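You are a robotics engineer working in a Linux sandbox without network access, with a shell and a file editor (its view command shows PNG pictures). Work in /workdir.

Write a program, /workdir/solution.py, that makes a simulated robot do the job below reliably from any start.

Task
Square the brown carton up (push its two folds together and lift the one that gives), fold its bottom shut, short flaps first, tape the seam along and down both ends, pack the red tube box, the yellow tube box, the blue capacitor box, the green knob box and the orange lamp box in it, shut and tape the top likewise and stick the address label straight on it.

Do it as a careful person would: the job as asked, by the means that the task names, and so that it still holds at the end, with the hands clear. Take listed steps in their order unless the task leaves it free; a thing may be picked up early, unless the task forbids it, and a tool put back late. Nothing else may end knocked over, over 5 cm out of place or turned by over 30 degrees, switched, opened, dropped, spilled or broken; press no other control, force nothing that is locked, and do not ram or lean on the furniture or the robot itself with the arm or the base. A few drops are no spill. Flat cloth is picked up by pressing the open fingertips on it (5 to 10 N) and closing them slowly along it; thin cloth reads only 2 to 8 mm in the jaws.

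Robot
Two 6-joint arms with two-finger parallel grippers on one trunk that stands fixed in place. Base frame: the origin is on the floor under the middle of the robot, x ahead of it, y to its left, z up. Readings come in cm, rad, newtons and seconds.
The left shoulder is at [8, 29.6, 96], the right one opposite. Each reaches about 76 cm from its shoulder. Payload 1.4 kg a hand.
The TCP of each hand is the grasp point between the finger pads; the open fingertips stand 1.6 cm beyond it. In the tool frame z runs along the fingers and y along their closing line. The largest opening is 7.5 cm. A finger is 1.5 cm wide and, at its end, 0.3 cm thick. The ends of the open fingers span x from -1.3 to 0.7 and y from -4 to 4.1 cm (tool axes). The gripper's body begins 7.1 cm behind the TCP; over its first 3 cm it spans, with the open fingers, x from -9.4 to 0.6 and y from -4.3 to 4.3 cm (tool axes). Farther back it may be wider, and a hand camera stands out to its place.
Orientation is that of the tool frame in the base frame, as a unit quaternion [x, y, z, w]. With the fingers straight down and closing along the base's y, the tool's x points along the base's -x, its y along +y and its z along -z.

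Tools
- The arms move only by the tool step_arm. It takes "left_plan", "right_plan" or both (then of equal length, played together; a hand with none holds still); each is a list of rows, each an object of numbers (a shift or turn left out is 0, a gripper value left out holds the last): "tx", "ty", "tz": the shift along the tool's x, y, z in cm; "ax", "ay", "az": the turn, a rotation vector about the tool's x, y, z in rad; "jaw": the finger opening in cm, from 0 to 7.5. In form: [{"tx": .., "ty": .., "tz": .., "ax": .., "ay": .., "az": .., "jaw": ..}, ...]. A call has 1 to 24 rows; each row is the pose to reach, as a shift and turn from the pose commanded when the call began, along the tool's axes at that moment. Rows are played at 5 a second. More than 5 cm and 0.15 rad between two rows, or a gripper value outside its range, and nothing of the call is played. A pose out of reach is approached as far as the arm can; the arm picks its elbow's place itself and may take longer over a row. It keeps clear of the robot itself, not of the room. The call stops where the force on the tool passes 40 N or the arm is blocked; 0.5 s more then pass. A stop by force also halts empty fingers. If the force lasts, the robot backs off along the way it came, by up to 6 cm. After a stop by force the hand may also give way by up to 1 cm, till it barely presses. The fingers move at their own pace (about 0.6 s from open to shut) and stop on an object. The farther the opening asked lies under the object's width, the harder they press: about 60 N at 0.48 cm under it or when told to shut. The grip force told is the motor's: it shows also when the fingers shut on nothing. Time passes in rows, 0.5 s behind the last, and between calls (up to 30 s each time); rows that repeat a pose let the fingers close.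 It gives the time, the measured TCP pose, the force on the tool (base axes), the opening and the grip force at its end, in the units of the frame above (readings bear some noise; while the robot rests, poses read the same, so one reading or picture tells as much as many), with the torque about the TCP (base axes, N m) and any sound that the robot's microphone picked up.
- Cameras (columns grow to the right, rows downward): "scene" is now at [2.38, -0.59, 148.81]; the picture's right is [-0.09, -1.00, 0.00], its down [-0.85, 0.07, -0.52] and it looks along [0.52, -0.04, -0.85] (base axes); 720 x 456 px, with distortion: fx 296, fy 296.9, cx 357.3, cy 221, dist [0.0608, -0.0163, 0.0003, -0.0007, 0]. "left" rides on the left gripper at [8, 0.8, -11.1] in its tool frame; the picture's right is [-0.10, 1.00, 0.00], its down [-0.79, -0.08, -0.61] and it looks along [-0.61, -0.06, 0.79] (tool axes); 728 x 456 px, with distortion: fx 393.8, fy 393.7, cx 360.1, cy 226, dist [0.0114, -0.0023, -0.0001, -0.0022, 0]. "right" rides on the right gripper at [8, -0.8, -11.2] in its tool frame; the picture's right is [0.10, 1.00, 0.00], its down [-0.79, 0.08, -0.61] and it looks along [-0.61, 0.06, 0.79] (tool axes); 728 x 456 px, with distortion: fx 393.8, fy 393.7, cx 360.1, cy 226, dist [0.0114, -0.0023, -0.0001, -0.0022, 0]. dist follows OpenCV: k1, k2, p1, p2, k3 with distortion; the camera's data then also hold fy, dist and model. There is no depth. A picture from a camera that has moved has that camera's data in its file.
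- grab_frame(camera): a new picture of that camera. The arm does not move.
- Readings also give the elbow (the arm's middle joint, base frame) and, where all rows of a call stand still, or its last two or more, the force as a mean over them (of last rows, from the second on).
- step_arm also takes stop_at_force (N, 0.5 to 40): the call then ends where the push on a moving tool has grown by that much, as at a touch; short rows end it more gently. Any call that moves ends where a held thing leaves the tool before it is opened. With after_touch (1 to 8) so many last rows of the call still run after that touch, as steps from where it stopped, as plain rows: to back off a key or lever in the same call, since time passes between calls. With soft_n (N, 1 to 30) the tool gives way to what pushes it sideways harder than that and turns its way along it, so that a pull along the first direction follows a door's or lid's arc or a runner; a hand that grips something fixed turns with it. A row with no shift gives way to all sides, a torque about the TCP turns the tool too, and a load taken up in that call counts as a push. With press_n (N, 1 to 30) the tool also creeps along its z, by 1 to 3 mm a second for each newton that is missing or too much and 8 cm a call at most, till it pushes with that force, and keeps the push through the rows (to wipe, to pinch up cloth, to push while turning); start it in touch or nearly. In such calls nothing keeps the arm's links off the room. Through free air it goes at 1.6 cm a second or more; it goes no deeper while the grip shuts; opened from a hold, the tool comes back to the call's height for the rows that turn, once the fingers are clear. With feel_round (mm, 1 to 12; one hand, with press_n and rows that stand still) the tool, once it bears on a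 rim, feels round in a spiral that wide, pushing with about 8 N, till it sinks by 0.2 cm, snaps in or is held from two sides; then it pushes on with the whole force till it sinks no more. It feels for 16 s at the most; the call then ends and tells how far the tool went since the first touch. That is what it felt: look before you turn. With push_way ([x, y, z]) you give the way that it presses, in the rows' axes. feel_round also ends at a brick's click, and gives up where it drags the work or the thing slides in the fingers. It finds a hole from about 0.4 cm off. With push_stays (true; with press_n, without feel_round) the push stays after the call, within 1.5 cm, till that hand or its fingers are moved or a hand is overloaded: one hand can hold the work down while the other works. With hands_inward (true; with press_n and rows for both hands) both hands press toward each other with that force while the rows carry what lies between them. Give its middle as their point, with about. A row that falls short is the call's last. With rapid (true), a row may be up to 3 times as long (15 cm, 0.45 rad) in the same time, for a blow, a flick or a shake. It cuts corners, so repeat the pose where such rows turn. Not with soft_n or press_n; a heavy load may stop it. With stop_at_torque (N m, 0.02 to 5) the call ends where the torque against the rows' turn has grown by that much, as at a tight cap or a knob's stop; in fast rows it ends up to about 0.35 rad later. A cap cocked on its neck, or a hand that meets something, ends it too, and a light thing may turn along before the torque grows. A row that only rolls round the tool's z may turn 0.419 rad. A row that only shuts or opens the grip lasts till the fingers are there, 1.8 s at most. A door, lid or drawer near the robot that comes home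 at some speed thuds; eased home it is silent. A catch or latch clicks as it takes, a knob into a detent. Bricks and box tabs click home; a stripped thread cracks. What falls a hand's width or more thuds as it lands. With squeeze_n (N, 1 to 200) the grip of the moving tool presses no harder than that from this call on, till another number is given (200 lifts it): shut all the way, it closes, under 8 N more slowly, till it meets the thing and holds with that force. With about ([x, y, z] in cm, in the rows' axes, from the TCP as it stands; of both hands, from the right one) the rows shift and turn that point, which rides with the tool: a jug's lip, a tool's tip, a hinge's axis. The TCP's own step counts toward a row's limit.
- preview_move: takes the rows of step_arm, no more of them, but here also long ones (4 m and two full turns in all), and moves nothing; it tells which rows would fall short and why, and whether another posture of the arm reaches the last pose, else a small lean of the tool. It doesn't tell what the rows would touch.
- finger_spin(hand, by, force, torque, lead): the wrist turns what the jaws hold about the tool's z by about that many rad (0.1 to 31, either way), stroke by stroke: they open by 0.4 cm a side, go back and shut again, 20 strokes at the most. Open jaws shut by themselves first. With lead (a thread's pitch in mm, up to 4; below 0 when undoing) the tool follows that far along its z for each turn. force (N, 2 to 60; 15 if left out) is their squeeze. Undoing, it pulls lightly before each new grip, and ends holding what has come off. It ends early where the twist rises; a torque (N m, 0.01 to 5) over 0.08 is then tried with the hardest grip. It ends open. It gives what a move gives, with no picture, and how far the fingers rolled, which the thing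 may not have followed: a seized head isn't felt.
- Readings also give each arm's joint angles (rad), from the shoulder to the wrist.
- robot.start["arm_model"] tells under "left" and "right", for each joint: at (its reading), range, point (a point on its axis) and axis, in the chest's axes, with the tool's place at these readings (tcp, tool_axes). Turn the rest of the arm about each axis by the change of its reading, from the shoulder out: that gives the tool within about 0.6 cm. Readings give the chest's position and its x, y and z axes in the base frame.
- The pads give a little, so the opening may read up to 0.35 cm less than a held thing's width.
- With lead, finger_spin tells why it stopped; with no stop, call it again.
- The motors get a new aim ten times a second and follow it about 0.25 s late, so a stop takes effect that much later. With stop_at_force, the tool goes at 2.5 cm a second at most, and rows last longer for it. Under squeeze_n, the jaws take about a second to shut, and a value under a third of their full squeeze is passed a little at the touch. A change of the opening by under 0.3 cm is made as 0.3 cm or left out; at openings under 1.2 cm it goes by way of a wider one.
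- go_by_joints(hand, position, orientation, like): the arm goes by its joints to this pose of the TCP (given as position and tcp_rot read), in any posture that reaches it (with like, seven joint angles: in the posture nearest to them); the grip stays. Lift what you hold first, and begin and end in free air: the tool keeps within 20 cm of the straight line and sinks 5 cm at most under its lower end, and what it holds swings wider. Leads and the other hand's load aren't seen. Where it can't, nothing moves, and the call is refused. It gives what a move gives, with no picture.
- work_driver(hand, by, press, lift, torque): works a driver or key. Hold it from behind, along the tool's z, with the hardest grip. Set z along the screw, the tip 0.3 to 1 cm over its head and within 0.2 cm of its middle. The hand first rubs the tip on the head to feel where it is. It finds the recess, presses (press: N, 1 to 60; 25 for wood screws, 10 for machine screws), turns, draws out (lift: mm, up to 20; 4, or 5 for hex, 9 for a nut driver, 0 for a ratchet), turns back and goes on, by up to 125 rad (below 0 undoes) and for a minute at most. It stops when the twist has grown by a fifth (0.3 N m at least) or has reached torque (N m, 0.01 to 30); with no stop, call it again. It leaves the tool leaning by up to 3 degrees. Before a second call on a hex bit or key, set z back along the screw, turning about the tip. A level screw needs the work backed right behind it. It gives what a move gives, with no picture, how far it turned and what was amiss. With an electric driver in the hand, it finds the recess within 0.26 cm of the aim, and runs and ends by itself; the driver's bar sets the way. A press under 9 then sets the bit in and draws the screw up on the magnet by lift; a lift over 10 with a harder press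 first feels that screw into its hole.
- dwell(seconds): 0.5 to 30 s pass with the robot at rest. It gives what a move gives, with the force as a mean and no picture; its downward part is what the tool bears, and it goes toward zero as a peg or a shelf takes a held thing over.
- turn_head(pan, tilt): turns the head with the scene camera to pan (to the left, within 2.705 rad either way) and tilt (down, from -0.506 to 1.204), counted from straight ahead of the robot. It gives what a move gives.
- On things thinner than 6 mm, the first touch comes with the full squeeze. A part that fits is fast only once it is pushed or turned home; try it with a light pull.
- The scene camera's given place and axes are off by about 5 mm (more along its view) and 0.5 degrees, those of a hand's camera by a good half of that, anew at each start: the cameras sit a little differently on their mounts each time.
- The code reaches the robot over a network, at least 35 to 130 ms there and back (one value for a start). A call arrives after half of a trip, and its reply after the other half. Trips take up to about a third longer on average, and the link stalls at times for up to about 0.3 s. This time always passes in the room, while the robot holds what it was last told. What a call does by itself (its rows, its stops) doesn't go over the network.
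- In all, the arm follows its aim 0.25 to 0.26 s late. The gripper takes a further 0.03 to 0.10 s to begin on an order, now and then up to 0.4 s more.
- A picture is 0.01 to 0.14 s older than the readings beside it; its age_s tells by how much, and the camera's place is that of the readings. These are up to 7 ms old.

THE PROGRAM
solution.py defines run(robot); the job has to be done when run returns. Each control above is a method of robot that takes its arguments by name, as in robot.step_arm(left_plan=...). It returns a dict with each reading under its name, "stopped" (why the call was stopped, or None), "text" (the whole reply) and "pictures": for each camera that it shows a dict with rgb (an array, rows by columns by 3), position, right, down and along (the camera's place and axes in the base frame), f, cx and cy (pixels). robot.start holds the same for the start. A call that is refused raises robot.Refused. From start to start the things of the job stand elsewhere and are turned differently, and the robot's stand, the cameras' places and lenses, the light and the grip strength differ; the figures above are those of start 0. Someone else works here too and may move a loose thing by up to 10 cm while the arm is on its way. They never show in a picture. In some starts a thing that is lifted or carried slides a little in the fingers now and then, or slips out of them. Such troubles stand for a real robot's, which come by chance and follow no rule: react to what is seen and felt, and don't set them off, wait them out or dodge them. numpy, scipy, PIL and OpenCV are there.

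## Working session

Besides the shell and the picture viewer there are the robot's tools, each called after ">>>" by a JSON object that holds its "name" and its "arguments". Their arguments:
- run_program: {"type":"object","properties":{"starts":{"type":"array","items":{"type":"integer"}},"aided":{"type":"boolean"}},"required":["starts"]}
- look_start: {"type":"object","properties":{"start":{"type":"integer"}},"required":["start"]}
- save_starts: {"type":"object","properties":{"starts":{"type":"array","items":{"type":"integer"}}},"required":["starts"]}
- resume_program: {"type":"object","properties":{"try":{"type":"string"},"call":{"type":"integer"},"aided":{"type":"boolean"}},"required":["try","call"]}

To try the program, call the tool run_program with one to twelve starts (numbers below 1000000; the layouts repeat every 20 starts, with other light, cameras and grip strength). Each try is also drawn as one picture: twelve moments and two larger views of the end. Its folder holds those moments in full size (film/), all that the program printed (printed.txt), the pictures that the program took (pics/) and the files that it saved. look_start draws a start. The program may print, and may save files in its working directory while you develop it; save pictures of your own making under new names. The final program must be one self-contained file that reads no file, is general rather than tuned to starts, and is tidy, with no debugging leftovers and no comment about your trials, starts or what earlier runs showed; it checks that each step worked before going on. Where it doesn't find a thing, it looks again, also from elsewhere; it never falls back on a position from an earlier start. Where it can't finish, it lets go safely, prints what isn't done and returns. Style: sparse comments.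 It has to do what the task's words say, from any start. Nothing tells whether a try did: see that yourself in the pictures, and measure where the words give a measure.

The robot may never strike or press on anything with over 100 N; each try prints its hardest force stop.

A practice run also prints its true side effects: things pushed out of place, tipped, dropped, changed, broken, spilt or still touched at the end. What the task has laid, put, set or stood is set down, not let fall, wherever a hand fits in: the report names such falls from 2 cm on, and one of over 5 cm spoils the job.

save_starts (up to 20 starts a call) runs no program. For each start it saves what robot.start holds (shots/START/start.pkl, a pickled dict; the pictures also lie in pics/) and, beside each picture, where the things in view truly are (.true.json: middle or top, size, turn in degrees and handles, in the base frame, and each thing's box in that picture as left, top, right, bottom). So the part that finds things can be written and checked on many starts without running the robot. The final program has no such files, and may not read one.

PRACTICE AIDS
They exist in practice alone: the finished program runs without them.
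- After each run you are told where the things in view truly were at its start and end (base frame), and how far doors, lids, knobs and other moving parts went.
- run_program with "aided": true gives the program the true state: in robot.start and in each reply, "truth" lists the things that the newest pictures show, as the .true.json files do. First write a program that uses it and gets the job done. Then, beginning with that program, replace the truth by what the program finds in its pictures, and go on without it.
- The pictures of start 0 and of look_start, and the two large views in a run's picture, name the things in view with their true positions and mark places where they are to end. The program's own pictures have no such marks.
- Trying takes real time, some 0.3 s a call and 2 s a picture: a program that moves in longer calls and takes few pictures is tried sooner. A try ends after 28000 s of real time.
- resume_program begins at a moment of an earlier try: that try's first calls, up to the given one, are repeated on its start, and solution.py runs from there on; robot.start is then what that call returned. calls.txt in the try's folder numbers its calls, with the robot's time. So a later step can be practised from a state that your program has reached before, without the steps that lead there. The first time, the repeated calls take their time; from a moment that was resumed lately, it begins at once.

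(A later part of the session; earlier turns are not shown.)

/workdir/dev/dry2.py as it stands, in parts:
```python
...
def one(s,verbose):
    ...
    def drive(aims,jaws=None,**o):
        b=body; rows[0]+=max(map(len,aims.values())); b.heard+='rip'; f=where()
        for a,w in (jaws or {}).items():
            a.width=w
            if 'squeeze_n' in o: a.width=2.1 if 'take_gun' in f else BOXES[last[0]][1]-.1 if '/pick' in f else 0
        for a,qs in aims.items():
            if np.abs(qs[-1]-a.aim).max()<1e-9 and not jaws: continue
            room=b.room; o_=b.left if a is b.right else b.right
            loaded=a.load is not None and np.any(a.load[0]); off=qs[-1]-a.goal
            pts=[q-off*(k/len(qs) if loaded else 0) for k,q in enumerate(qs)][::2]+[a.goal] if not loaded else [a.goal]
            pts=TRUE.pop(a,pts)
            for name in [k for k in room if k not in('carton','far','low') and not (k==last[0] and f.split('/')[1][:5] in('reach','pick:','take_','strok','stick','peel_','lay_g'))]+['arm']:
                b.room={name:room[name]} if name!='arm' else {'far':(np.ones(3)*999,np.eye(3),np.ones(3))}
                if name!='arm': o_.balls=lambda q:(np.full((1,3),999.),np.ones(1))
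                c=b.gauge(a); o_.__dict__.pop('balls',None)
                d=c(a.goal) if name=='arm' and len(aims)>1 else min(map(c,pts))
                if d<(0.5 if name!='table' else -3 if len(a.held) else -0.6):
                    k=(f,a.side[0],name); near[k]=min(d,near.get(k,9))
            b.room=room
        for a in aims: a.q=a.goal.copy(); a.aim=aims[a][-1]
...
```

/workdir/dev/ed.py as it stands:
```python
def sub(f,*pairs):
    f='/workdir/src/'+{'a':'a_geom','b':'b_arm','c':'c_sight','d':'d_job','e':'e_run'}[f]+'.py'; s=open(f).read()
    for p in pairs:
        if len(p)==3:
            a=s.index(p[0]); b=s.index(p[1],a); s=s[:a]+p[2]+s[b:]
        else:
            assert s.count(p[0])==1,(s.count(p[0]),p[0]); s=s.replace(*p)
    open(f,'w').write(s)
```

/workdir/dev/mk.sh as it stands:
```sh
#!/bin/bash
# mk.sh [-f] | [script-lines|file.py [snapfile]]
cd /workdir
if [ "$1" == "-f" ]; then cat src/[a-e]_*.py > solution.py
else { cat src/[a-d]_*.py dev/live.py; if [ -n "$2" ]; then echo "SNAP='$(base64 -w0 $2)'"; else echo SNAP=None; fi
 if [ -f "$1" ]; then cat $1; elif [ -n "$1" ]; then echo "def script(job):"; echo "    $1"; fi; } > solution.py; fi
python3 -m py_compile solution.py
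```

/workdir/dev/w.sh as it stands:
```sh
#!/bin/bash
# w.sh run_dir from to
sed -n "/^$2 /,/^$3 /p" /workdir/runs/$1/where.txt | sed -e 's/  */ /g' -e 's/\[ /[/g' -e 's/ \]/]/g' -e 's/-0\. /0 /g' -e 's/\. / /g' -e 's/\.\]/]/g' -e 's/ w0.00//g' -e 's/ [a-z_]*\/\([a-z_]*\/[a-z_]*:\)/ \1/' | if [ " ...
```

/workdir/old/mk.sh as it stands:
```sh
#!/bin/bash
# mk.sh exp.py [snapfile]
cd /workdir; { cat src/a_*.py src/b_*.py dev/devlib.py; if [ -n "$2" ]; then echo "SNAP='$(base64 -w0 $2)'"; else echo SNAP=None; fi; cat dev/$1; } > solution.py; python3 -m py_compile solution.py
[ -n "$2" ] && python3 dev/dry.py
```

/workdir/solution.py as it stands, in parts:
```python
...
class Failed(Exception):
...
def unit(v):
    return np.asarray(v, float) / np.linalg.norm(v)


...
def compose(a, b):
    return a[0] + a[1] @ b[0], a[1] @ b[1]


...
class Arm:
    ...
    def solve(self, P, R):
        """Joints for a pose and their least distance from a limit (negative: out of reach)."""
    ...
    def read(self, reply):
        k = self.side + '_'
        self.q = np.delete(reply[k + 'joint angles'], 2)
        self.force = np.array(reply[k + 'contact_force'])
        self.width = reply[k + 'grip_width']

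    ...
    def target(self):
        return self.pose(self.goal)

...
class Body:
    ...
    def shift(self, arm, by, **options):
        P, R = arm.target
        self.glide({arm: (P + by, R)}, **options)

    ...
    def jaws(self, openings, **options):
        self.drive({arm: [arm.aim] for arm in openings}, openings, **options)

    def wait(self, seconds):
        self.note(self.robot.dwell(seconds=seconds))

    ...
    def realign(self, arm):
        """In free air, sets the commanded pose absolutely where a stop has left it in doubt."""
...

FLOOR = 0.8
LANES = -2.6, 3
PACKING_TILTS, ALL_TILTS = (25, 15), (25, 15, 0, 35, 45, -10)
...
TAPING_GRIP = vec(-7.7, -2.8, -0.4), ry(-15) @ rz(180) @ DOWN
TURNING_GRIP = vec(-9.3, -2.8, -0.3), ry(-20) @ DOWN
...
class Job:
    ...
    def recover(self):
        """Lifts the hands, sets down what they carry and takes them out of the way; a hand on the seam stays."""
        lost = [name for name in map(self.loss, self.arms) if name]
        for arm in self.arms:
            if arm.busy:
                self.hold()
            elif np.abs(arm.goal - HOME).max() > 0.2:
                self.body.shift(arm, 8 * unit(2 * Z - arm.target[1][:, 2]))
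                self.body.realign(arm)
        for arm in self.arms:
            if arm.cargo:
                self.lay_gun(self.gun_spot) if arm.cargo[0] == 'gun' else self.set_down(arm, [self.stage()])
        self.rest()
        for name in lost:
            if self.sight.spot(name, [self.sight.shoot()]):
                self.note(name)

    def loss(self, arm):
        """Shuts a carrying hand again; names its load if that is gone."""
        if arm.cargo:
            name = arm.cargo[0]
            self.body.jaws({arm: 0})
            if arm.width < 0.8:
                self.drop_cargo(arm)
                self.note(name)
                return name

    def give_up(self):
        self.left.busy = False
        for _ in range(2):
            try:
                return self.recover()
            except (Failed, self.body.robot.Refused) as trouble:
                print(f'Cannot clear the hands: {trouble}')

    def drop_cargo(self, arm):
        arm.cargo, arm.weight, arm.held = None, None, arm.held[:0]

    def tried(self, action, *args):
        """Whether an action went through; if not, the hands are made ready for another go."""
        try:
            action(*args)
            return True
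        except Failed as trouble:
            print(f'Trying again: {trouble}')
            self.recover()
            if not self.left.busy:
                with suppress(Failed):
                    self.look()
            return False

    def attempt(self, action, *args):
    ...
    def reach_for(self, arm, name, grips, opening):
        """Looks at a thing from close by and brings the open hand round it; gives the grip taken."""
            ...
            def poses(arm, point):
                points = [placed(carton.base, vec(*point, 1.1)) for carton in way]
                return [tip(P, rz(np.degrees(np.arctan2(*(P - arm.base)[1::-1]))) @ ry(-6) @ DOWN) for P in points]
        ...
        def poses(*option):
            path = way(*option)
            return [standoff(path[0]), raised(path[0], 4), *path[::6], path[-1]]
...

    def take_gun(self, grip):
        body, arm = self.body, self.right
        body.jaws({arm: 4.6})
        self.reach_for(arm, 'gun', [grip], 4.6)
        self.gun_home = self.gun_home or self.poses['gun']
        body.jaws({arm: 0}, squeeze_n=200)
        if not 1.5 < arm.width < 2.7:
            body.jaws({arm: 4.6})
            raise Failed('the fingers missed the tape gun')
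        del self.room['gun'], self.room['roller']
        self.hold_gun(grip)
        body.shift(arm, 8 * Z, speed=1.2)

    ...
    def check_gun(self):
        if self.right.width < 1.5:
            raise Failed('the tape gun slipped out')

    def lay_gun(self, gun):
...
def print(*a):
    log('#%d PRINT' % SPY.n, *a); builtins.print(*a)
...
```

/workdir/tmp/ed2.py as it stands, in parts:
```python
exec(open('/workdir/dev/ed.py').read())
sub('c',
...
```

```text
truly, at the end (base frame, cm): brown carton middle [31.9, -6.0, 87.7], turned -69.0 degrees; red tube box middle [53.6, 47.3, 76.0], turned -90.0 degrees; brown carton inside top [39.9, -2.9, 92.1], turned -69.0 degrees; yellow tube box middle [34.4, 45.7, 76.0], turned -179.0 degrees; blue capacitor box middle [43.8, 47.1, 75.5], turned -179.0 degrees; green knob box middle [60.5, 25.9, 75.6], turned -89.0 degrees; orange lamp box middle [33.8, -46.6, 75.5], turned 91.0 degrees; address label middle [69.2, 28.0, 81.5], turned -92.0 degrees; brown carton left bottom flap middle [37.1, 4.1, 92.3], turned to 90.0 degrees (shut 90.0, open 0.0); brown carton front bottom flap middle [35.9, -4.5, 92.7], turned to 90.3 degrees (shut 90.0, open 0.0); brown carton left wall middle [35.7, 8.2, 87.6], turned to 87.7 degrees (shut 90.0, open 0.0); brown carton back bottom flap middle [44.2, -1.9, 92.7], turned to 90.3 degrees (shut 90.0, open 0.0); brown carton left top flap middle [35.7, 8.1, 78.6], turned to 0.0 degrees (shut 90.0, open 0.0); brown carton right bottom flap middle [43.1, -10.5, 92.4], turned to 90.0 degrees (shut 90.0, open 0.0); brown carton front top flap middle [31.9, -6.1, 78.3], turned to 0.4 degrees (shut 90.0, open 0.0)
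truly, parts that move: brown carton front bottom flap turns from 90 (shut) to 0 (open) degrees: 0 at the start, -0.4 to 90.3 on the way, 90.3 at the end; brown carton back bottom flap turns from 90 (shut) to 0 (open) degrees: 0 at the start, 0 to 90.3 on the way, 90.3 at the end; brown carton left bottom flap turns from 90 (shut) to 0 (open) degrees: 0 at the start, 0 to 119.6 on the way, 90 at the end; brown carton left wall turns from 90 (shut) to 0 (open) degrees: 2 at the start, 2 to 135 on the way, 87.7 at the end; brown carton back wall turns from 90 (shut) to 0 (open) degrees: 178 at the start, 45 to 178 on the way, 92.3 at the end; brown carton left top flap turns from 90 (shut) to 0 (open) degrees: 0 at the start, 0 to 0 on the way, 0 at the end; brown carton front top flap turns from 90 (shut) to 0 (open) degrees: 0 at the start, -0.2 to 1.7 on the way, 0.4 at the end; brown carton back top flap turns from 90 (shut) to 0 (open) degrees: 0 at the start, 0 to 0.6 on the way, 0.3 at the end
Trying again: stopped in row 6 (right hand): the held thing left the tool; the commanded pose is now the measured one
Trying again: injected drop
Trying again: injected drop
Trying again: injected drop
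Trying again: injected drop
Trying again: injected drop
Trying again: stopped in row 8 (left hand): the held thing left the tool; the commanded pose is now the measured one
Trying again: the red box slipped out
Trying again: injected drop
Trying again: the gun is nowhere to be seen
Trying again: the gun is nowhere to be seen
Trying again: the gun is nowhere to be seen
Trying again: the gun is nowhere to be seen
Trying again: the gun is nowhere to be seen
Done.

start 12: the program ran to its end; ended at 2375 s after 915 calls; force stops 0; side effects: order red on the floor; order red was dropped, not set down; picture: runs/080_start12/film.png
truly, at the start (base frame, cm): brown carton middle [44.0, -5.7, 74.2], turned -90.0 degrees; red tube box middle [30.8, 22.3, 76.0], turned -169.0 degrees; brown carton inside top [39.5, -5.7, 82.8], turned -90.0 degrees; yellow tube box middle [40.3, 26.8, 76.0], turned 24.0 degrees; blue capacitor box middle [48.5, 13.0, 75.5], turned -57.0 degrees; green knob box middle [53.4, 29.7, 75.6], turned 155.0 degrees; orange lamp box middle [33.5, -41.7, 75.5], turned -170.0 degrees; address label middle [63.5, 15.8, 81.5], turned -90.0 degrees; red tape gun middle [48.4, -48.3, 76.9], turned 10.0 degrees; brown carton right bottom flap middle [35.0, -26.2, 74.5], turned to -0.0 degrees (shut 90.0, open 0.0); brown carton left bottom flap middle [35.0, -2.2, 74.9], turned to 0.0 degrees (shut 90.0, open 0.0); brown carton right wall middle [44.0, -26.2, 74.5], turned to 2.0 degrees (shut 90.0, open 0.0); brown carton back bottom flap middle [34.6, -22.7, 75.2], turned to 0.0 degrees (shut 90.0, open 0.0); brown carton front bottom flap middle [34.6, -5.7, 74.2], turned to 0.0 degrees (shut 90.0, open 0.0); brown carton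 left wall middle [44.0, -2.2, 74.9], turned to 2.0 degrees (shut 90.0, open 0.0); brown carton back wall middle [44.0, -22.7, 75.2], turned to 178.0 degrees (shut 90.0, open 0.0)
truly, at the end (base frame, cm): brown carton middle [44.0, -5.7, 74.2], turned -90.0 degrees; brown carton inside top [39.5, -5.7, 82.8], turned -90.0 degrees; yellow tube box middle [55.2, 23.6, 76.0], turned 178.0 degrees; blue capacitor box middle [48.5, 13.0, 75.5], turned -57.0 degrees; green knob box middle [29.6, 37.2, 75.6], turned 179.0 degrees; orange lamp box middle [29.5, -56.7, 75.5], turned -90.0 degrees; address label middle [63.5, 15.8, 81.5], turned -90.0 degrees; brown carton back bottom flap middle [34.6, -22.7, 75.2], turned to 0.0 degrees (shut 90.0, open 0.0); brown carton back wall middle [44.0, -22.7, 75.2], turned to 178.0 degrees (shut 90.0, open 0.0); roll of packing paper middle [69.0, 33.8, 89.0], turned -90.0 degrees
truly, parts that move: brown carton right bottom flap turns from 90 (shut) to 0 (open) degrees: -0 at the start, -0 to -0 on the way, -0 at the end; brown carton left bottom flap turns from 90 (shut) to 0 (open) degrees: 0 at the start, 0 to 0 on the way, 0 at the end; brown carton right wall turns from 90 (shut) to 0 (open) degrees: 2 at the start, 2 to 2 on the way, 2 at the end; brown carton back bottom flap turns from 90 (shut) to 0 (open) degrees: 0 at the start, 0 to 0 on the way, 0 at the end; brown carton front bottom flap turns from 90 (shut) to 0 (open) degrees: 0 at the start, 0 to 0 on the way, 0 at the end; brown carton left wall turns from 90 (shut) to 0 (open) degrees: 2 at the start, 2 to 2 on the way, 2 at the end; brown carton back wall turns from 90 (shut) to 0 (open) degrees: 178 at the start, 178 to 178 on the way, 178 at the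 end; brown carton back top flap turns from 90 (shut) to 0 (open) degrees: 0 at the start, 0 to 0 on the way, 0 at the end
Trying again: injected drop
Trying again: injected drop
Trying again: injected drop
Trying again: the red is nowhere to be seen
Trying again: the red is nowhere to be seen
Trying again: the red is nowhere to be seen
Trying again: the red is nowhere to be seen
Trying again: the red is nowhere to be seen
Trying again: the red is nowhere to be seen
Trying again: the red is nowhere to be seen
Trying again: the red is nowhere to be seen
Trying again: the red is nowhere to be seen
Trying again: the red is nowhere to be seen
Trying again: the red is nowhere to be seen
Trying again: the red is nowhere to be seen
Trying again: the red is nowhere to be seen
Trying again: the red is nowhere to be seen
Stopped: the red is nowhere to be seen

start 13: the program ran to its end; ended at 1239 s after 515 calls; force stops 0; side effects: order gun on the floor; order carton front bottom is still touched; order carton back bottom is still touched; picture: runs/080_start13/film.png
truly, at the start (base frame, cm): brown carton middle [37.8, -2.9, 74.2], turned -84.0 degrees; red tube box middle [30.0, 17.6, 76.0], turned 88.0 degrees; brown carton inside top [33.3, -3.4, 82.8], turned -84.0 degrees; yellow tube box middle [35.9, 30.7, 76.0], turned -95.0 degrees; blue capacitor box middle [31.1, 38.9, 75.5], turned -30.0 degrees; green knob box middle [48.5, 19.4, 75.6], turned 7.0 degrees; orange lamp box middle [27.5, -36.8, 75.5], turned -152.0 degrees; address label middle [59.5, 25.1, 81.5], turned -115.0 degrees; brown carton front bottom flap middle [28.4, -3.9, 74.2], turned to 0.0 degrees (shut 90.0, open 0.0); brown carton left bottom flap middle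 [28.5, -0.4, 74.9], turned to 0.0 degrees (shut 90.0, open 0.0); brown carton left wall middle [37.4, 0.6, 74.9], turned to 2.0 degrees (shut 90.0, open 0.0); brown carton back bottom flap middle [30.3, -20.8, 75.2], turned to 0.0 degrees (shut 90.0, open 0.0); brown carton back wall middle [39.6, -19.8, 75.2], turned to 178.0 degrees (shut 90.0, open 0.0); brown carton front top flap middle [47.1, -1.9, 74.2], turned to 0.0 degrees (shut 90.0, open 0.0); brown carton left top flap middle [46.3, 1.5, 74.9], turned to 0.0 degrees (shut 90.0, open 0.0); brown carton back top flap middle [48.9, -18.8, 75.2], turned to 0.0 degrees (shut 90.0, open 0.0)
truly, at the end (base frame, cm): brown carton middle [33.2, -5.3, 87.6], turned -67.0 degrees; red tube box middle [32.5, 24.2, 76.0], turned 1.0 degrees; brown carton inside top [41.2, -1.9, 92.1], turned -67.0 degrees; yellow tube box middle [25.3, 30.5, 76.0], turned -6.0 degrees; blue capacitor box middle [31.1, 38.9, 75.5], turned -30.0 degrees; green knob box middle [43.1, 41.7, 75.6], turned 88.0 degrees; orange lamp box middle [27.5, -36.8, 75.5], turned -152.0 degrees; address label middle [59.5, 25.1, 81.5], turned -115.0 degrees; brown carton left bottom flap middle [38.2, 5.0, 92.3], turned to 90.0 degrees (shut 90.0, open 0.0); brown carton left wall middle [36.6, 9.0, 87.6], turned to 88.0 degrees (shut 90.0, open 0.0); brown carton front bottom flap middle [37.2, -3.6, 92.7], turned to 90.3 degrees (shut 90.0, open 0.0); brown carton back bottom flap middle [45.5, -0.8, 92.7], turned to 90.3 degrees (shut 90.0, open 0.0); brown carton back wall middle [49.4, 0.9, 87.6], turned to 92.0 degrees (shut 90.0, open 0.0); brown carton left top flap middle [36.7, 9.0, 78.7], turned to 0.2 degrees (shut 90.0, open 0.0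); brown carton right bottom flap middle [44.5, -9.4, 92.3], turned to 90.0 degrees (shut 90.0, open 0.0); brown carton front top flap middle [33.4, -5.2, 78.3], turned to 2.7 degrees (shut 90.0, open 0.0)
truly, parts that move: brown carton front bottom flap turns from 90 (shut) to 0 (open) degrees: 0 at the start, -0.4 to 90.3 on the way, 90.3 at the end; brown carton left bottom flap turns from 90 (shut) to 0 (open) degrees: 0 at the start, 0 to 119.4 on the way, 90 at the end; brown carton left wall turns from 90 (shut) to 0 (open) degrees: 2 at the start, 2 to 135 on the way, 88 at the end; brown carton back bottom flap turns from 90 (shut) to 0 (open) degrees: 0 at the start, 0 to 90.3 on the way, 90.3 at the end; brown carton back wall turns from 90 (shut) to 0 (open) degrees: 178 at the start, 45 to 178 on the way, 92 at the end; brown carton front top flap turns from 90 (shut) to 0 (open) degrees: 0 at the start, 0 to 3.8 on the way, 2.7 at the end; brown carton left top flap turns from 90 (shut) to 0 (open) degrees: 0 at the start, 0 to 0.3 on the way, 0.2 at the end; brown carton back top flap turns from 90 (shut) to 0 (open) degrees: 0 at the start, -0.2 to 8.6 on the way, -0.2 at the end
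Trying again: injected drop
Trying again: injected drop
Trying again: injected drop
Trying again: injected drop
Trying again: injected drop
Trying again: the gun is nowhere to be seen
Trying again: the gun is nowhere to be seen
Trying again: the gun is nowhere to be seen
Trying again: the gun is nowhere to be seen
Trying again: the gun is nowhere to be seen
Done.

start 17: the program ran to its end; ended at 1155 s after 484 calls; force stops 0; side effects: order carton front bottom is still touched; order carton back bottom is still touched; picture: runs/080_start17/film.png
truly, at the start (base frame, cm): brown carton middle [47.6, -5.8, 74.2], turned -96.0 degrees; red tube box middle [43.7, 16.7, 76.0], turned -96.0 degrees; brown carton inside top [43.1, -5.3, 82.8], turned -96.0 degrees; yellow tube box middle [41.2, 25.8, 76.0], turned 115.0 degrees; blue capacitor box middle [68.1, 2.2, 75.5], turned 126.0 degrees; green knob box middle [57.1, 22.5, 75.6], turned -30.0 degrees; orange lamp box middle [39.5, -40.2, 75.5], turned -154.0 degrees; address label middle [66.6, 14.7, 81.5], turned -78.0 degrees; brown carton front bottom flap middle [38.2, -4.7, 74.2], turned to 0.0 degrees (shut 90.0, open 0.0); brown carton left bottom flap middle [39.0, -1.3, 74.9], turned to 0.0 degrees (shut 90.0, open 0.0); brown carton back bottom flap middle [36.3, -21.6, 75.2], turned to 0.0 degrees (shut 90.0, open 0.0); brown carton left wall middle [47.9, -2.3, 74.9], turned to 2.0 degrees (shut 90.0, open 0.0); brown carton back wall middle [45.7, -22.7, 75.2], turned to 178.0 degrees (shut 90.0, open 0.0); brown carton front top flap middle [56.9, -6.8, 74.2], turned to 0.0 degrees (shut 90.0, open 0.0); brown carton left top flap middle [56.9, -3.3, 74.9], turned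 to 0.0 degrees (shut 90.0, open 0.0); brown carton back top flap middle [55.0, -23.7, 75.2], turned to 0.0 degrees (shut 90.0, open 0.0)
truly, at the end (base frame, cm): brown carton middle [33.1, -5.4, 87.6], turned -69.0 degrees; red tube box middle [34.0, 36.8, 76.0], turned 0.0 degrees; brown carton inside top [41.1, -2.2, 92.1], turned -69.0 degrees; yellow tube box middle [56.6, 37.4, 76.0], turned -179.0 degrees; blue capacitor box middle [57.1, -36.7, 75.5], turned 44.0 degrees; green knob box middle [57.5, 27.7, 75.6], turned -135.0 degrees; orange lamp box middle [34.3, -48.8, 75.5], turned 179.0 degrees; address label middle [66.6, 14.7, 81.5], turned -78.0 degrees; brown carton left bottom flap middle [38.2, 4.8, 92.3], turned to 90.0 degrees (shut 90.0, open 0.0); brown carton left wall middle [36.8, 8.8, 87.6], turned to 87.7 degrees (shut 90.0, open 0.0); brown carton front bottom flap middle [37.1, -3.8, 92.7], turned to 90.3 degrees (shut 90.0, open 0.0); brown carton back bottom flap middle [45.4, -1.2, 92.7], turned to 90.3 degrees (shut 90.0, open 0.0); brown carton back wall middle [49.4, 0.4, 87.6], turned to 92.3 degrees (shut 90.0, open 0.0); brown carton left top flap middle [36.8, 8.7, 78.6], turned to 1.2 degrees (shut 90.0, open 0.0); brown carton right bottom flap middle [44.3, -9.8, 92.3], turned to 90.0 degrees (shut 90.0, open 0.0); brown carton front top flap middle [33.3, -5.3, 78.3], turned to 3.7 degrees (shut 90.0, open 0.0)
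truly, parts that move: brown carton front bottom flap turns from 90 (shut) to 0 (open) degrees: 0 at the start, 0 to 90.3 on the way, 90.3 at the end; brown carton left bottom flap turns from 90 (shut) to 0 (open) degrees: 0 at the start, -0.8 to 119.3 on the way, 90 at the end; brown carton back bottom flap turns from 90 (shut) to 0 (open) degrees: 0 at the start, 0 to 90.3 on the way, 90.3 at the end; brown carton left wall turns from 90 (shut) to 0 (open) degrees: 2 at the start, 2 to 135 on the way, 87.7 at the end; brown carton back wall turns from 90 (shut) to 0 (open) degrees: 178 at the start, 45 to 178 on the way, 92.3 at the end; brown carton front top flap turns from 90 (shut) to 0 (open) degrees: 0 at the start, -5.4 to 4.2 on the way, 3.7 at the end; brown carton left top flap turns from 90 (shut) to 0 (open) degrees: 0 at the start, 0 to 1.3 on the way, 1.2 at the end; brown carton back top flap turns from 90 (shut) to 0 (open) degrees: 0 at the start, 0 to 10.3 on the way, 0.7 at the end
Trying again: injected drop
Trying again: injected drop
Trying again: injected drop
Trying again: injected drop
Trying again: the fold does not give
Trying again: the fold does not give
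Trying again: stopped in row 8 (right hand): the held thing left the tool; the commanded pose is now the measured one
Trying again: injected drop
Trying again: the right hand cannot reach [ 53. -62.  76.]
Trying again: the right hand cannot reach [ 53. -62.  76.]
Trying again: the right hand cannot reach [ 53. -62.  76.]
Trying again: the right hand cannot reach [ 53. -62.  76.]
Done.

start 19: the program ran to its end; ended at 1299 s after 542 calls; force stops 0; side effects: order gun on the floor; order carton front bottom is still touched; order carton back bottom is still touched; picture: runs/080_start19/film.png
truly, at the start (base frame, cm): brown carton middle [51.4, 0.6, 74.2], turned -106.0 degrees; red tube box middle [40.7, 24.1, 76.0], turned -102.0 degrees; brown carton inside top [47.1, 1.9, 82.8], turned -106.0 degrees; yellow tube box middle [42.7, 33.8, 76.0], turned 138.0 degrees; blue capacitor box middle [54.5, 23.5, 75.5], turned 2.0 degrees; green knob box middle [56.0, 37.4, 75.6], turned -30.0 degrees; orange lamp box middle [39.3, -36.2, 75.5], turned -174.0 degrees; address label middle [68.3, 29.6, 81.5], turned -89.0 degrees; red tape gun middle [53.4, -38.3, 76.9], turned 10.0 degrees; brown carton right bottom flap middle [37.1, -16.6, 74.5], turned to -0.0 degrees (shut 90.0, open 0.0); brown carton left bottom flap middle [43.7, 6.5, 74.9], turned to 0.0 degrees (shut 90.0, open 0.0); brown carton right wall middle [45.7, -19.1, 74.5], turned to 2.0 degrees (shut 90.0, open 0.0); brown carton front bottom flap middle [42.4, 3.2, 74.2], turned to 0.0 degrees (shut 90.0, open 0.0); brown carton back bottom flap middle [37.7, -13.1, 75.2], turned to 0.0 degrees (shut 90.0, open 0.0); brown carton back wall middle [46.7, -15.7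, 75.2], turned to 178.0 degrees (shut 90.0, open 0.0); brown carton right top flap middle [54.4, -21.6, 74.5], turned to -0.0 degrees (shut 90.0, open 0.0)
truly, at the end (base frame, cm): brown carton middle [34.0, -5.0, 87.6], turned -73.0 degrees; red tube box middle [53.0, 46.2, 76.0], turned 0.0 degrees; brown carton inside top [42.3, -2.5, 92.1], turned -73.0 degrees; yellow tube box middle [43.7, 46.0, 76.0], turned -179.0 degrees; blue capacitor box middle [57.5, 22.5, 75.5], turned 90.0 degrees; green knob box middle [35.0, 47.3, 75.6], turned 0.0 degrees; orange lamp box middle [34.4, -46.6, 75.5], turned -91.0 degrees; address label middle [68.3, 29.6, 81.5], turned -89.0 degrees; brown carton left bottom flap middle [40.1, 5.4, 92.3], turned to 90.0 degrees (shut 90.0, open 0.0); brown carton front bottom flap middle [38.1, -3.7, 92.7], turned to 90.3 degrees (shut 90.0, open 0.0); brown carton left wall middle [38.7, 9.5, 87.6], turned to 91.8 degrees (shut 90.0, open 0.0); brown carton back bottom flap middle [46.3, -0.6, 92.7], turned to 90.3 degrees (shut 90.0, open 0.0); brown carton back wall middle [50.4, 0.6, 87.6], turned to 88.2 degrees (shut 90.0, open 0.0); brown carton right bottom flap middle [44.4, -9.8, 92.3], turned to 90.0 degrees (shut 90.0, open 0.0); brown carton left top flap middle [38.7, 9.5, 78.7], turned to -0.1 degrees (shut 90.0, open 0.0); brown carton front top flap middle [34.1, -5.0, 78.3], turned to 0.9 degrees (shut 90.0, open 0.0)
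truly, parts that move: brown carton right bottom flap turns from 90 (shut) to 0 (open) degrees: -0 at the start, -0 to 117.6 on the way, 90 at the end; brown carton left bottom flap turns from 90 (shut) to 0 (open) degrees: 0 at the start, 0 to 121.2 on the way, 90 at the end; brown carton right wall turns from 90 (shut) to 0 (open) degrees: 2 at the start, 2 to 135 on the way, 92.1 at the end; brown carton front bottom flap turns from 90 (shut) to 0 (open) degrees: 0 at the start, -2.6 to 90.3 on the way, 90.3 at the end; brown carton back bottom flap turns from 90 (shut) to 0 (open) degrees: 0 at the start, 0 to 90.3 on the way, 90.3 at the end; brown carton back wall turns from 90 (shut) to 0 (open) degrees: 178 at the start, 45 to 178 on the way, 88.2 at the end; brown carton right top flap turns from 90 (shut) to 0 (open) degrees: -0 at the start, -0 to 0.4 on the way, 0.4 at the end; brown carton back top flap turns from 90 (shut) to 0 (open) degrees: 0 at the start, -0.1 to 2.2 on the way, 2.2 at the end
Trying again: injected drop
Trying again: injected drop
Trying again: injected drop
Trying again: injected drop
Trying again: injected drop
Trying again: the gun is nowhere to be seen
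Trying again: the gun is nowhere to be seen
Trying again: the gun is nowhere to be seen
Trying again: the gun is nowhere to be seen
Trying again: the gun is nowhere to be seen
Done.
```

```bash
cd /workdir; for d in runs/080_*; do echo "== $d"; grep -E "INJECT|LANDED|STOP" $d/log.txt | sed -e "s/'//g" -e 's/  */ /g' -e 's/\[ /[/g' -e 's/handles.*}//' -e 's/stopped in//' -e 's/; the comm.*//' | awk '/INJECT/{printf "%s ",$0; next} {sub(/^#[0-9]* LANDED [a-z]* /,"-> "); print}' | cut -c1-200; done
```

```text
== runs/080_start0
#141 INJECT red row 14 of 20 at [38.9 35.2 82.8] up [-0. 0. 1.] -> {centre: [38.3, 35.3, 76.0], yaw: -114.0, tilt: 0} noted [38.6 35.2 76. ] -23
#347 INJECT gun row 22 of 53 at [49.4 -37.5 97.3] up [-0.4 -0.6 0.7] -> None noted [55.3 -43.1 76.9] 54
== runs/080_start10
#101 INJECT yellow row 5 of 15 at [51.1 26.7 83.3] up [-0. 0. 1.] -> {centre: [50.5, 27.0, 76.0], yaw: -133.0, tilt: 0} noted [50.7 27.3 76. ] -41
#278 INJECT gun row 15 of 55 at [52.1 -39.1 94.5] up [-0.2 -0.5 0.9] -> None noted [59.9 -49.9 76.9] 84
== runs/080_start11
#55 STOP tried/park_gun/take_gun:1614  row 6 (right hand): the held thing left the tool
#98 INJECT yellow row 2 of 10 at [36.6 40.9 83. ] up [-0. -0. 1.] -> {centre: [37.2, 40.0, 76.0], yaw: -164.0, tilt: 0} noted [36.8 40.4 76. ] -74
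#121 INJECT yellow row 9 of 10 at [34.2 45.8 82.9] up [-0. -0. 1.] -> {centre: [34.7, 45.0, 76.0], yaw: -179.0, tilt: 0} noted [34.3 45.6 76. ] -91
#165 INJECT orange row 19 of 24 at [36.2 -45.1 82.7] up [-0. -0. 1.] -> {centre: [36.3, -45.2, 75.5], yaw: 106.0, tilt: 0} noted [36.6 -45.2 75.5] 19
#207 INJECT blue row 9 of 14 at [45.3 43.8 82. ] up [-0. 0. 1.] -> {centre: [45.7, 42.9, 75.5], yaw: -178.0, tilt: 0} noted [45.3 43.2 75.5] -89
#247 INJECT red row 14 of 22 at [52. 38.7 83.2] up [-0. -0. 1.] -> {centre: [51.9, 38.2, 76.0], yaw: -94.0, tilt: 0} noted [51.5 38.6 76. ] -2
#264 STOP tried/put_aside/pick:1370  row 8 (left hand): the held thing left the tool
#431 INJECT gun row 23 of 53 at [56.2 -38.5 101.6] up [-0.4 -0.8 0.5] -> None noted [60.2 -37.2 76.9] 54
== runs/080_start12
#103 INJECT green row 4 of 25 at [52.2 30.7 86. ] up [0. -0.1 1. ] -> {centre: [52.3, 30.5, 75.6], yaw: 159.0, tilt: 0} noted [52.5 30.5 75.6] 68
#126 INJECT green row 9 of 24 at [46.8 31.9 88.8] up [0.1 -0.1 1. ] -> {centre: [47.1, 31.1, 75.6], yaw: 157.0, tilt: 0} noted [47.2 31.1 75.6] 66
#188 INJECT red row 9 of 25 at [27.1 23.7 84.5] up [-0.3 -0.1 1. ] -> {centre: [-12.9, 39.3, 2.0], yaw: 117.0, tilt: 180} noted [30.8 21.9 76. ] -79
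== runs/080_start13
#82 INJECT yellow row 2 of 14 at [39.4 31.9 82.7] up [-0. -0. 1.] -> {centre: [39.5, 31.7, 76.0], yaw: -95.0, tilt: 0} noted [39.7 31.8 76. ] -3
#103 INJECT yellow row 3 of 12 at [41.3 34. 83. ] up [-0. -0. 1.] -> {centre: [41.0, 33.1, 76.0], yaw: -89.0, tilt: 0} noted [41.1 33.2 76. ] 3
#124 INJECT yellow row 7 of 10 at [43.6 39.2 83. ] up [-0. -0. 1.] -> {centre: [43.3, 39.0, 76.0], yaw: -92.0, tilt: 0} noted [43.5 39.1 76. ] -2
#168 INJECT green row 14 of 29 at [45.1 26.3 89. ] up [0.1 0. 1. ] -> {centre: [45.1, 26.2, 75.6], yaw: 33.0, tilt: 0} noted [45. 26.2 75.6] -57
#351 INJECT gun row 10 of 56 at [54.7 -41. 96.6] up [-0.1 -0.5 0.9] -> None noted [55.1 -42.4 76.9] 55
== runs/080_start17
#82 INJECT orange row 4 of 8 at [33.8 -45.7 80.2] up [-0.1 -0.1 1. ] -> {centre: [34.1, -44.8, 75.5], yaw: -167.0, tilt: 0} noted [34.1 -45. 75.5] -73
#104 INJECT orange row 4 of 6 at [33.8 -48.1 82.2] up [-0. -0. 1.] -> {centre: [34.1, -47.2, 75.5], yaw: -174.0, tilt: 0} noted [34.2 -47.5 75.5] -79
#241 INJECT green row 5 of 20 at [56.9 22.4 85.8] up [-0. -0.1 1. ] -> {centre: [56.5, 22.1, 75.6], yaw: -45.0, tilt: 0} noted [56.7 22.3 75.6] 43
#263 INJECT green row 7 of 12 at [57.9 25.6 82.6] up [-0. -0. 1.] -> {centre: [57.1, 25.2, 75.6], yaw: -73.0, tilt: 0} noted [57.2 25.5 75.6] 18
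#445 STOP tried/strip/take_gun:1614  row 8 (right hand): the held thing left the tool
#468 INJECT gun row 2 of 58 at [47.6 -51.6 84.9] up [-0. -0.1 1. ] -> None noted [52.8 -54.1 76.9] 70
== runs/080_start19
#101 INJECT orange row 19 of 26 at [33.8 -41. 82.3] up [-0.1 0.1 1. ] -> {centre: [33.2, -40.8, 75.5], yaw: -110.0, tilt: 0} noted [32.8 -40.7 75.5] -22
#141 INJECT yellow row 3 of 14 at [42.7 36.7 82.9] up [-0. 0. 1.] -> {centre: [43.0, 36.1, 76.0], yaw: 147.0, tilt: 0} noted [42.6 36.1 76. ] 56
#181 INJECT red row 12 of 36 at [46.1 29.7 83.4] up [-0.1 -0. 1. ] -> {centre: [46.1, 29.4, 76.0], yaw: -71.0, tilt: 0} noted [45.6 29.5 76. ] 20
#221 INJECT blue row 20 of 24 at [55.6 37.2 82.7] up [-0.2 0.1 1. ] -> {centre: [55.0, 36.2, 75.5], yaw: 116.0, tilt: 0} noted [54.5 36.3 75.5] 26
#380 INJECT gun row 11 of 53 at [53.5 -39.1 92. ] up [-0.1 -0.4 0.9] -> None noted [56. -42.6 76.9] 54
== runs/080_start2
#87 INJECT green row 18 of 20 at [56.9 36.8 81.7] up [-0.1 0. 1. ] -> {centre: [56.8, 36.3, 75.6], yaw: -41.0, tilt: 0} noted [56.5 36.3 75.6] 48
#166 INJECT red row 2 of 20 at [46.8 11.6 83. ] up [-0. -0. 1.] -> {centre: [46.6, 11.4, 76.0], yaw: -88.0, tilt: 0} noted [46.3 11.3 76. ] 3
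#189 INJECT red row 10 of 18 at [54.4 16. 83.2] up [-0. -0. 1.] -> {centre: [54.3, 15.9, 76.0], yaw: -90.0, tilt: 0} noted [54.1 15.9 76. ] 1
#211 INJECT red row 9 of 10 at [58.9 20.7 83. ] up [-0. -0. 1.] -> {centre: [58.9, 20.5, 76.0], yaw: -90.0, tilt: 0} noted [58.7 20.5 76. ] 0
#369 INJECT gun row 6 of 55 at [55.2 -41.6 88.6] up [-0. -0.2 1. ] -> None noted [61.4 -47.1 76.9] 55
== runs/080_start3
#80 INJECT green row 3 of 23 at [51.8 39.3 82.9] up [-0.1 -0.1 1. ] -> {centre: [51.3, 39.0, 75.6], yaw: 118.0, tilt: 0} noted [51.3 38.9 75.6] 28
#160 INJECT red row 13 of 18 at [51.2 39.6 83.1] up [-0. 0. 1.] -> {centre: [51.6, 39.4, 76.0], yaw: 174.0, tilt: 0} noted [51.6 39.2 76. ] 83
#183 INJECT red row 3 of 6 at [51.9 42.6 82.9] up [-0. 0. 1.] -> {centre: [52.0, 42.4, 76.0], yaw: 176.0, tilt: 0} noted [52. 42.2 76. ] 85
#360 INJECT gun row 22 of 54 at [52.9 -35.6 99.7] up [-0.4 -0.6 0.7] -> None noted [56.5 -42.8 76.9] 53
== runs/080_start5
#81 INJECT orange row 6 of 22 at [37.6 -44.1 82.3] up [-0. -0. 1.] -> {centre: [37.8, -43.6, 75.5], yaw: 172.0, tilt: 0} noted [37.9 -44. 75.5] 93
#141 INJECT green row 16 of 26 at [35.5 23.3 83.2] up [-0.1 -0. 1. ] -> {centre: [35.4, 24.1, 75.6], yaw: -148.0, tilt: 0} noted [35.1 24.2 75.6] -57
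#179 INJECT red row 11 of 24 at [42.6 24.9 82.8] up [-0. 0. 1.] -> {centre: [42.5, 24.9, 76.0], yaw: -49.0, tilt: 0} noted [42.3 24.9 76. ] 40
#201 INJECT red row 4 of 12 at [40.5 29.7 82.9] up [-0. 0. 1.] -> {centre: [40.8, 29.8, 76.0], yaw: -32.0, tilt: 0} noted [40.7 29.8 76. ] 57
#261 INJECT blue row 16 of 51 at [56.9 4.3 89.2] up [-0.1 -0.1 1. ] -> {centre: [56.0, 4.4, 75.5], yaw: -92.0, tilt: 0} noted [55.8 4.5 75.5] 0
#283 INJECT blue row 6 of 38 at [50.6 2.7 85.2] up [-0.1 -0.1 1. ] -> {centre: [47.4, 3.1, 76.5], yaw: -90.0, tilt: 2} noted [56.3 4.2 75.5] -2
```

```bash
cd /workdir && dev/w.sh 080_start11 262 274 L; sed -n '/#445 STOP/,/INJECT/p' runs/080_start17/log.txt | cut -c1-150; sed -n '/#55 STOP/,/square_up/p' runs/080_start11/log.txt | cut -c1-150; grep -h -B1 -A5 "left the tool" runs/076_start*/log.txt | grep " gun " | cut -c1-120; grep -h -A12 "t=.* push_folds" runs/080_start17/log.txt | grep -E "push_folds|carton|PRINT" | cut -c1-170 | head -20
```

```text
262 533 pick/reach_for:1047 L [52.8 38.6 75] e[0.3 -0.2 0] f[1 1 2] w6.36
263 535 put_aside/pick:1359 L [52.8 38.4 74.8] e[0.3 -0.3 -0.1] f[1 2 4] w3.92
264 538 put_aside/pick:1370 L [52.8 38.5 82.1] e[0.3 -0.3 0.1] f[0 -1 -0] w2.35
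265 539 recover/loss:904 L [52.8 38.4 82] e[0 0 -0.1] f[-2 0 -0] w1.15
266 541 tried/recover:890 L [51.9 38.4 89.9] e[0.3 -0.2 -0] f[0 -2 -4]
267 541 set_down/shoot:731 L [51.9 38.4 89.9] e[0.3 -0.2 -0] f[0 -2 -4]
268 544 recover/set_down:1411 L [54.3 47.9 82.1] e[0.2 -0.1 0.1] f[-11 -5 -0]
269 546 recover/set_down:1412 L [54.3 48 77.2] e[0.2 0 0.2] f[2 0 3]
270 547 recover/set_down:1413 L [54.4 48.2 76.9] e[0.2 0.2 -0] f[-2 -1 3]
271 548 recover/set_down:1413 L [54 47.9 76.8] e[-0.2 -0.1 -0.1] f[6 1 -2]
272 550 recover/set_down:1414 L [54.2 47.9 75] e[0 -0.1 0.1] f[1 0 3]
273 550 recover/loss:904 L [54.3 47.9 75] e[0.1 -0.1 0.1] f[1 0 3]
274 552 tried/recover:890 L [52.9 47.7 82.3] e[-0.1 -0.3 -0.6] f[0 -1 -5]
#445 STOP tried/strip/take_gun:1614 stopped in row 8 (right hand): the held thing left the tool; the commanded pose is now the measured one | [ 0.3 -0
#445 PRINT Trying again: stopped in row 8 (right hand): the held thing left the tool; the commanded pose is now the measured one
#445 t=1081 recover
#452 t=1098 strip 8.3
#458   gun right [ 47.1 -52.5  56.1] 0.59 err [-0.3 -0.7  0.  -0.9] tilt 0
#468 INJECT gun row 2 of 58 at [ 47.6 -51.6  84.9] up [-0.  -0.1  1. ]
#55 STOP tried/park_gun/take_gun:1614 stopped in row 6 (right hand): the held thing left the tool; the commanded pose is now the measured one | [ 0.1 
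#55 PRINT Trying again: stopped in row 6 (right hand): the held thing left the tool; the commanded pose is now the measured one
#55 t=152 recover
#61   carton flat 2 [43.8  4.2  2.2] moved [ 0.1  0.2 -0.7] 0.84 err [-0.3  0.3  1.2] z 74.2 tilt 0 bbf=0 rbf=-0 rw=2
#61 t=160 park_gun
#65   gun right [ 56.6 -36.9  13.5] 0.75 err [-0.3  0.1  0.  -0.5] tilt 0
#80 t=194 square_up
#313   gun right [ 46.9 -50.8  55.5] 0.61 err [-0.3 -0.7  0.  -0.5] tilt 0
#331   gun right [ 46.9 -50.8  56.5] 0.60 err [-0.3 -0.7  0.  -0.5] tilt 0
#392   gun right [ 56.1 -42.6  53.8] 0.64 err [-0.1 -0.5  0.  -0.2] tilt 0
#409   gun right [ 56.7 -42.7  56.1] 0.62 err [-0.1 -0.4  0.   0.1] tilt 0
#466   gun right [ 46.2 -52.7  55.6] 0.56 err [-1.  -0.6  0.  -0.4] tilt 0
#484   gun right [ 50.2 -53.2 -81.2] 0.07 err [  9.2 -26.  -24.6 154.8] tilt 67
#488   gun scene [  33.2   35.6 -172.2] 0.20 err [ -7.8  62.9 -24.6  63.8] tilt 67
#289 t=610 push_folds 1.0 18
#304 PRINT Trying again: the fold does not give
#308   carton flat 2 [38.3  0.7  0.8] moved [0.1 0.9 0.3] 0.93  
#309   carton flat 2 [38.3  0.7  0.8] moved [0. 0. 0.] 0.92  
#309 t=660 push_folds 1.1 21
#322 PRINT Trying again: the fold does not give
#326   carton flat 2 [38.6  1.5  1.6] moved [0.3 0.7 0.8] 0.93  
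#327   carton flat 2 [38.6  1.5  1.6] moved [0. 0. 0.] 0.94  
#327 t=703 push_folds 0.8 24
#350   carton flat 91 [39.2  4.6  3.4] moved [0.6 3.2 1.8] 0.75  bbf=0 btf=0 bw=87 lbf=-1 ltf=1 lw=93 rbf=-0 rw=93
#350   carton flat 95 [39.7  3.5  3.5] moved [1.2 2.1 1.9] 0.68  bbf=0 btf=0 bw=87 lbf=-1 ltf=1 lw=93 rbf=-0 rw=93
#365   carton inverted 4 [41.5  0.3 -0.2] moved [ 0.5  0.3 -0.2] 0.87 err [ 0.   0.2 -0.2] z 92.1 tilt 90 bbf=0 fbf=1 lbf=-1 ltf=1 lw=90 rbf=-0 rw=90
#365   carton lying 4 [46.4  0.1 -0.6] moved [ 7.2 -4.5 -4.1] 0.65 err [13.6  0.  -0.6] z 87.6 tilt 90 bbf=0 fbf=1 lbf=-1 ltf=1 lw=90 rbf=-0 rw=90
#365   carton inverted 4 [41.5  0.3 -0.2] moved [0. 0. 0.] 0.87 err [ 0.   0.2 -0.2] z 92.1 tilt 90 bbf=0 fbf=1 lbf=-1 ltf=1 lw=90 rbf=-0 rw=90
#380   carton inverted 2 [41.5  0.4 -0.1] moved [0.  0.1 0.1] 0.81 err [ 0.1  0.1 -0.1] z 92.1 tilt 90 bbf=0 fbf=1 lbf=72 ltf=1 lw=90 rbf=71 rtf=0 rw=90
#380   carton inverted 4 [41.5  0.3  0.1] moved [0.  0.1 0.4] 0.65 err [0.1 0.  0.1] z 92.1 tilt 90 bbf=0 fbf=1 lbf=72 ltf=1 lw=90 rbf=71 rtf=0 rw=90
#380   carton inverted 2 [41.5  0.4 -0.2] moved [ 0.   0.  -0.1] 0.80 err [ 0.1  0.1 -0.2] z 92.1 tilt 90 bbf=0 fbf=1 lbf=72 ltf=1 lw=90 rbf=71 rtf=0 rw=90
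```

```bash
cd /workdir && cat > tmp/ed3.py <<'E'
exec(open('/workdir/dev/ed.py').read())
sub('d',
("""                self.body.shift(arm, 8 * unit(2 * Z - arm.target[1][:, 2]))
                self.body.realign(arm)
""","""                with suppress(Failed):
                    self.body.shift(arm, 8 * unit(2 * Z - arm.target[1][:, 2]))
                self.body.realign(arm)
"""),
("""            self.body.jaws({arm: 0})
            if arm.width < 0.8:
                self.drop_cargo(arm)
""","""            self.body.jaws({arm: 0})
            self.body.wait(2)
            if arm.width < EMPTY:
                self.drop_cargo(arm)
"""),
("    def give_up(self):","    def drop_cargo",'''    def regroup(self):
        """Whether the hands could be cleared."""
        for _ in range(3):
            try:
                self.recover()
                return True
            except (Failed, self.body.robot.Refused) as trouble:
                print(f'Cannot clear the hands yet: {trouble}')
        return False

    def give_up(self):
        self.left.busy = False
        self.regroup()

'''),
("""            self.recover()
            if not self.left.busy:
""","""            if not self.regroup():
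                raise
            if not self.left.busy:
"""),
("        if arm.width < 0.8:\n            raise Failed(f'the {arm.cargo[0]} box slipped out')","        if arm.width < EMPTY:\n            raise Failed(f'the {arm.cargo[0]} box slipped out')"),
("        if self.right.width < 1.5:\n","        if self.right.width < EMPTY:\n"),
("if not 1.5 < arm.width < 2.7:","if not EMPTY < arm.width < 2.7:"),
("FLOOR = 0.8\n","EMPTY = 1.5\nFLOOR = 0.8\n"),
("""    def take_gun(self, grip):
        body, arm = self.body, self.right
        body.jaws({arm: 4.6})
        self.reach_for(arm, 'gun', [grip], 4.6)
""",'''    def take_gun(self, grip):
        """Takes the gun with this grip; if it has fallen where that is out of reach, lays it ready again first."""
        if self.gun_spot and self.right.solve(*compose(self.poses['gun'], grip))[1] < 0:
            self.lift_gun(TURNING_GRIP, TAPING_GRIP)
            self.lay_gun(self.gun_spot)
        self.lift_gun(grip)

    def lift_gun(self, *grips):
        body, arm = self.body, self.right
        body.jaws({arm: 4.6})
        grip = self.reach_for(arm, 'gun', grips, 4.6)
'''),
)
E
python3 tmp/ed3.py; sed -i "s/if 'take_gun' in f else/if 'lift_gun' in f else/; s/'take_','strok'/'lift_','strok'/" dev/dry2.py; python3 dev/dry2.py 3 17 | cut -c1-300; dev/mk.sh -f; awk '{print length}' solution.py | sort -n | awk '{a[int($1/10)*10]++} END{for(k in a) if(k>=110) print k,a[k]}' | sort -n; python3 -m pyflakes solution.py 2>&1 | head; python3 - <<'E'
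import ast,re
s=open('/workdir/solution.py').read(); t=ast.parse(s)
names=[n.name for n in ast.walk(t) if isinstance(n,(ast.FunctionDef,ast.ClassDef))]+[x.id for n in t.body if isinstance(n,ast.Assign) for y in n.targets for x in ast.walk(y) if isinstance(x,ast.Name)]
print([n for n in names if len(re.findall(r'\b%s\b'%n,s))<2])
E
```

```text
== 3 bench [41.  0.] gun(59,-36,55) EDGE 13.5 gre(34,48,90) blu(43,48,90) ora(36,-46,0) red(54,48,0) sq 39.0 r[-3 -1.5 4.0] y[3 -1.5 4.0] b[-3 -5.1 7.0] g[3 -5.1 7.2] o[-3 5.1 7.0] gun(57,-37,10) lab y -3.0 rows 7007 16s 
    pack_bo/pick:1369 l table -0.6
== 17 bench [41.  0.] gun(49,-49,55) EDGE 10.5 ora(34,-51,-90) yel(56,38,90) red(34,38,90) DRAW blu(60,1,-144) blu(58,-36,-45) gre(56,26,-90) sq 39.0 r[-3 -5.1 4.0] y[3 -5.1 4.0] b[-3 6.5 3.0] g[-3 -2.1 7.2] o[3 5.1 3.0] gun(57,-47,10) lab y -14.3 rows 7639 18s 
    set_dow/release:1385 r roller -0.0; put_asi/pick:1369 l table -0.6
20 274
30 221
40 175
50 187
60 120
70 108
80 101
90 92
110 62
120 46
130 17
140 2
150 1
python3.13: No module named pyflakes
['run']
```

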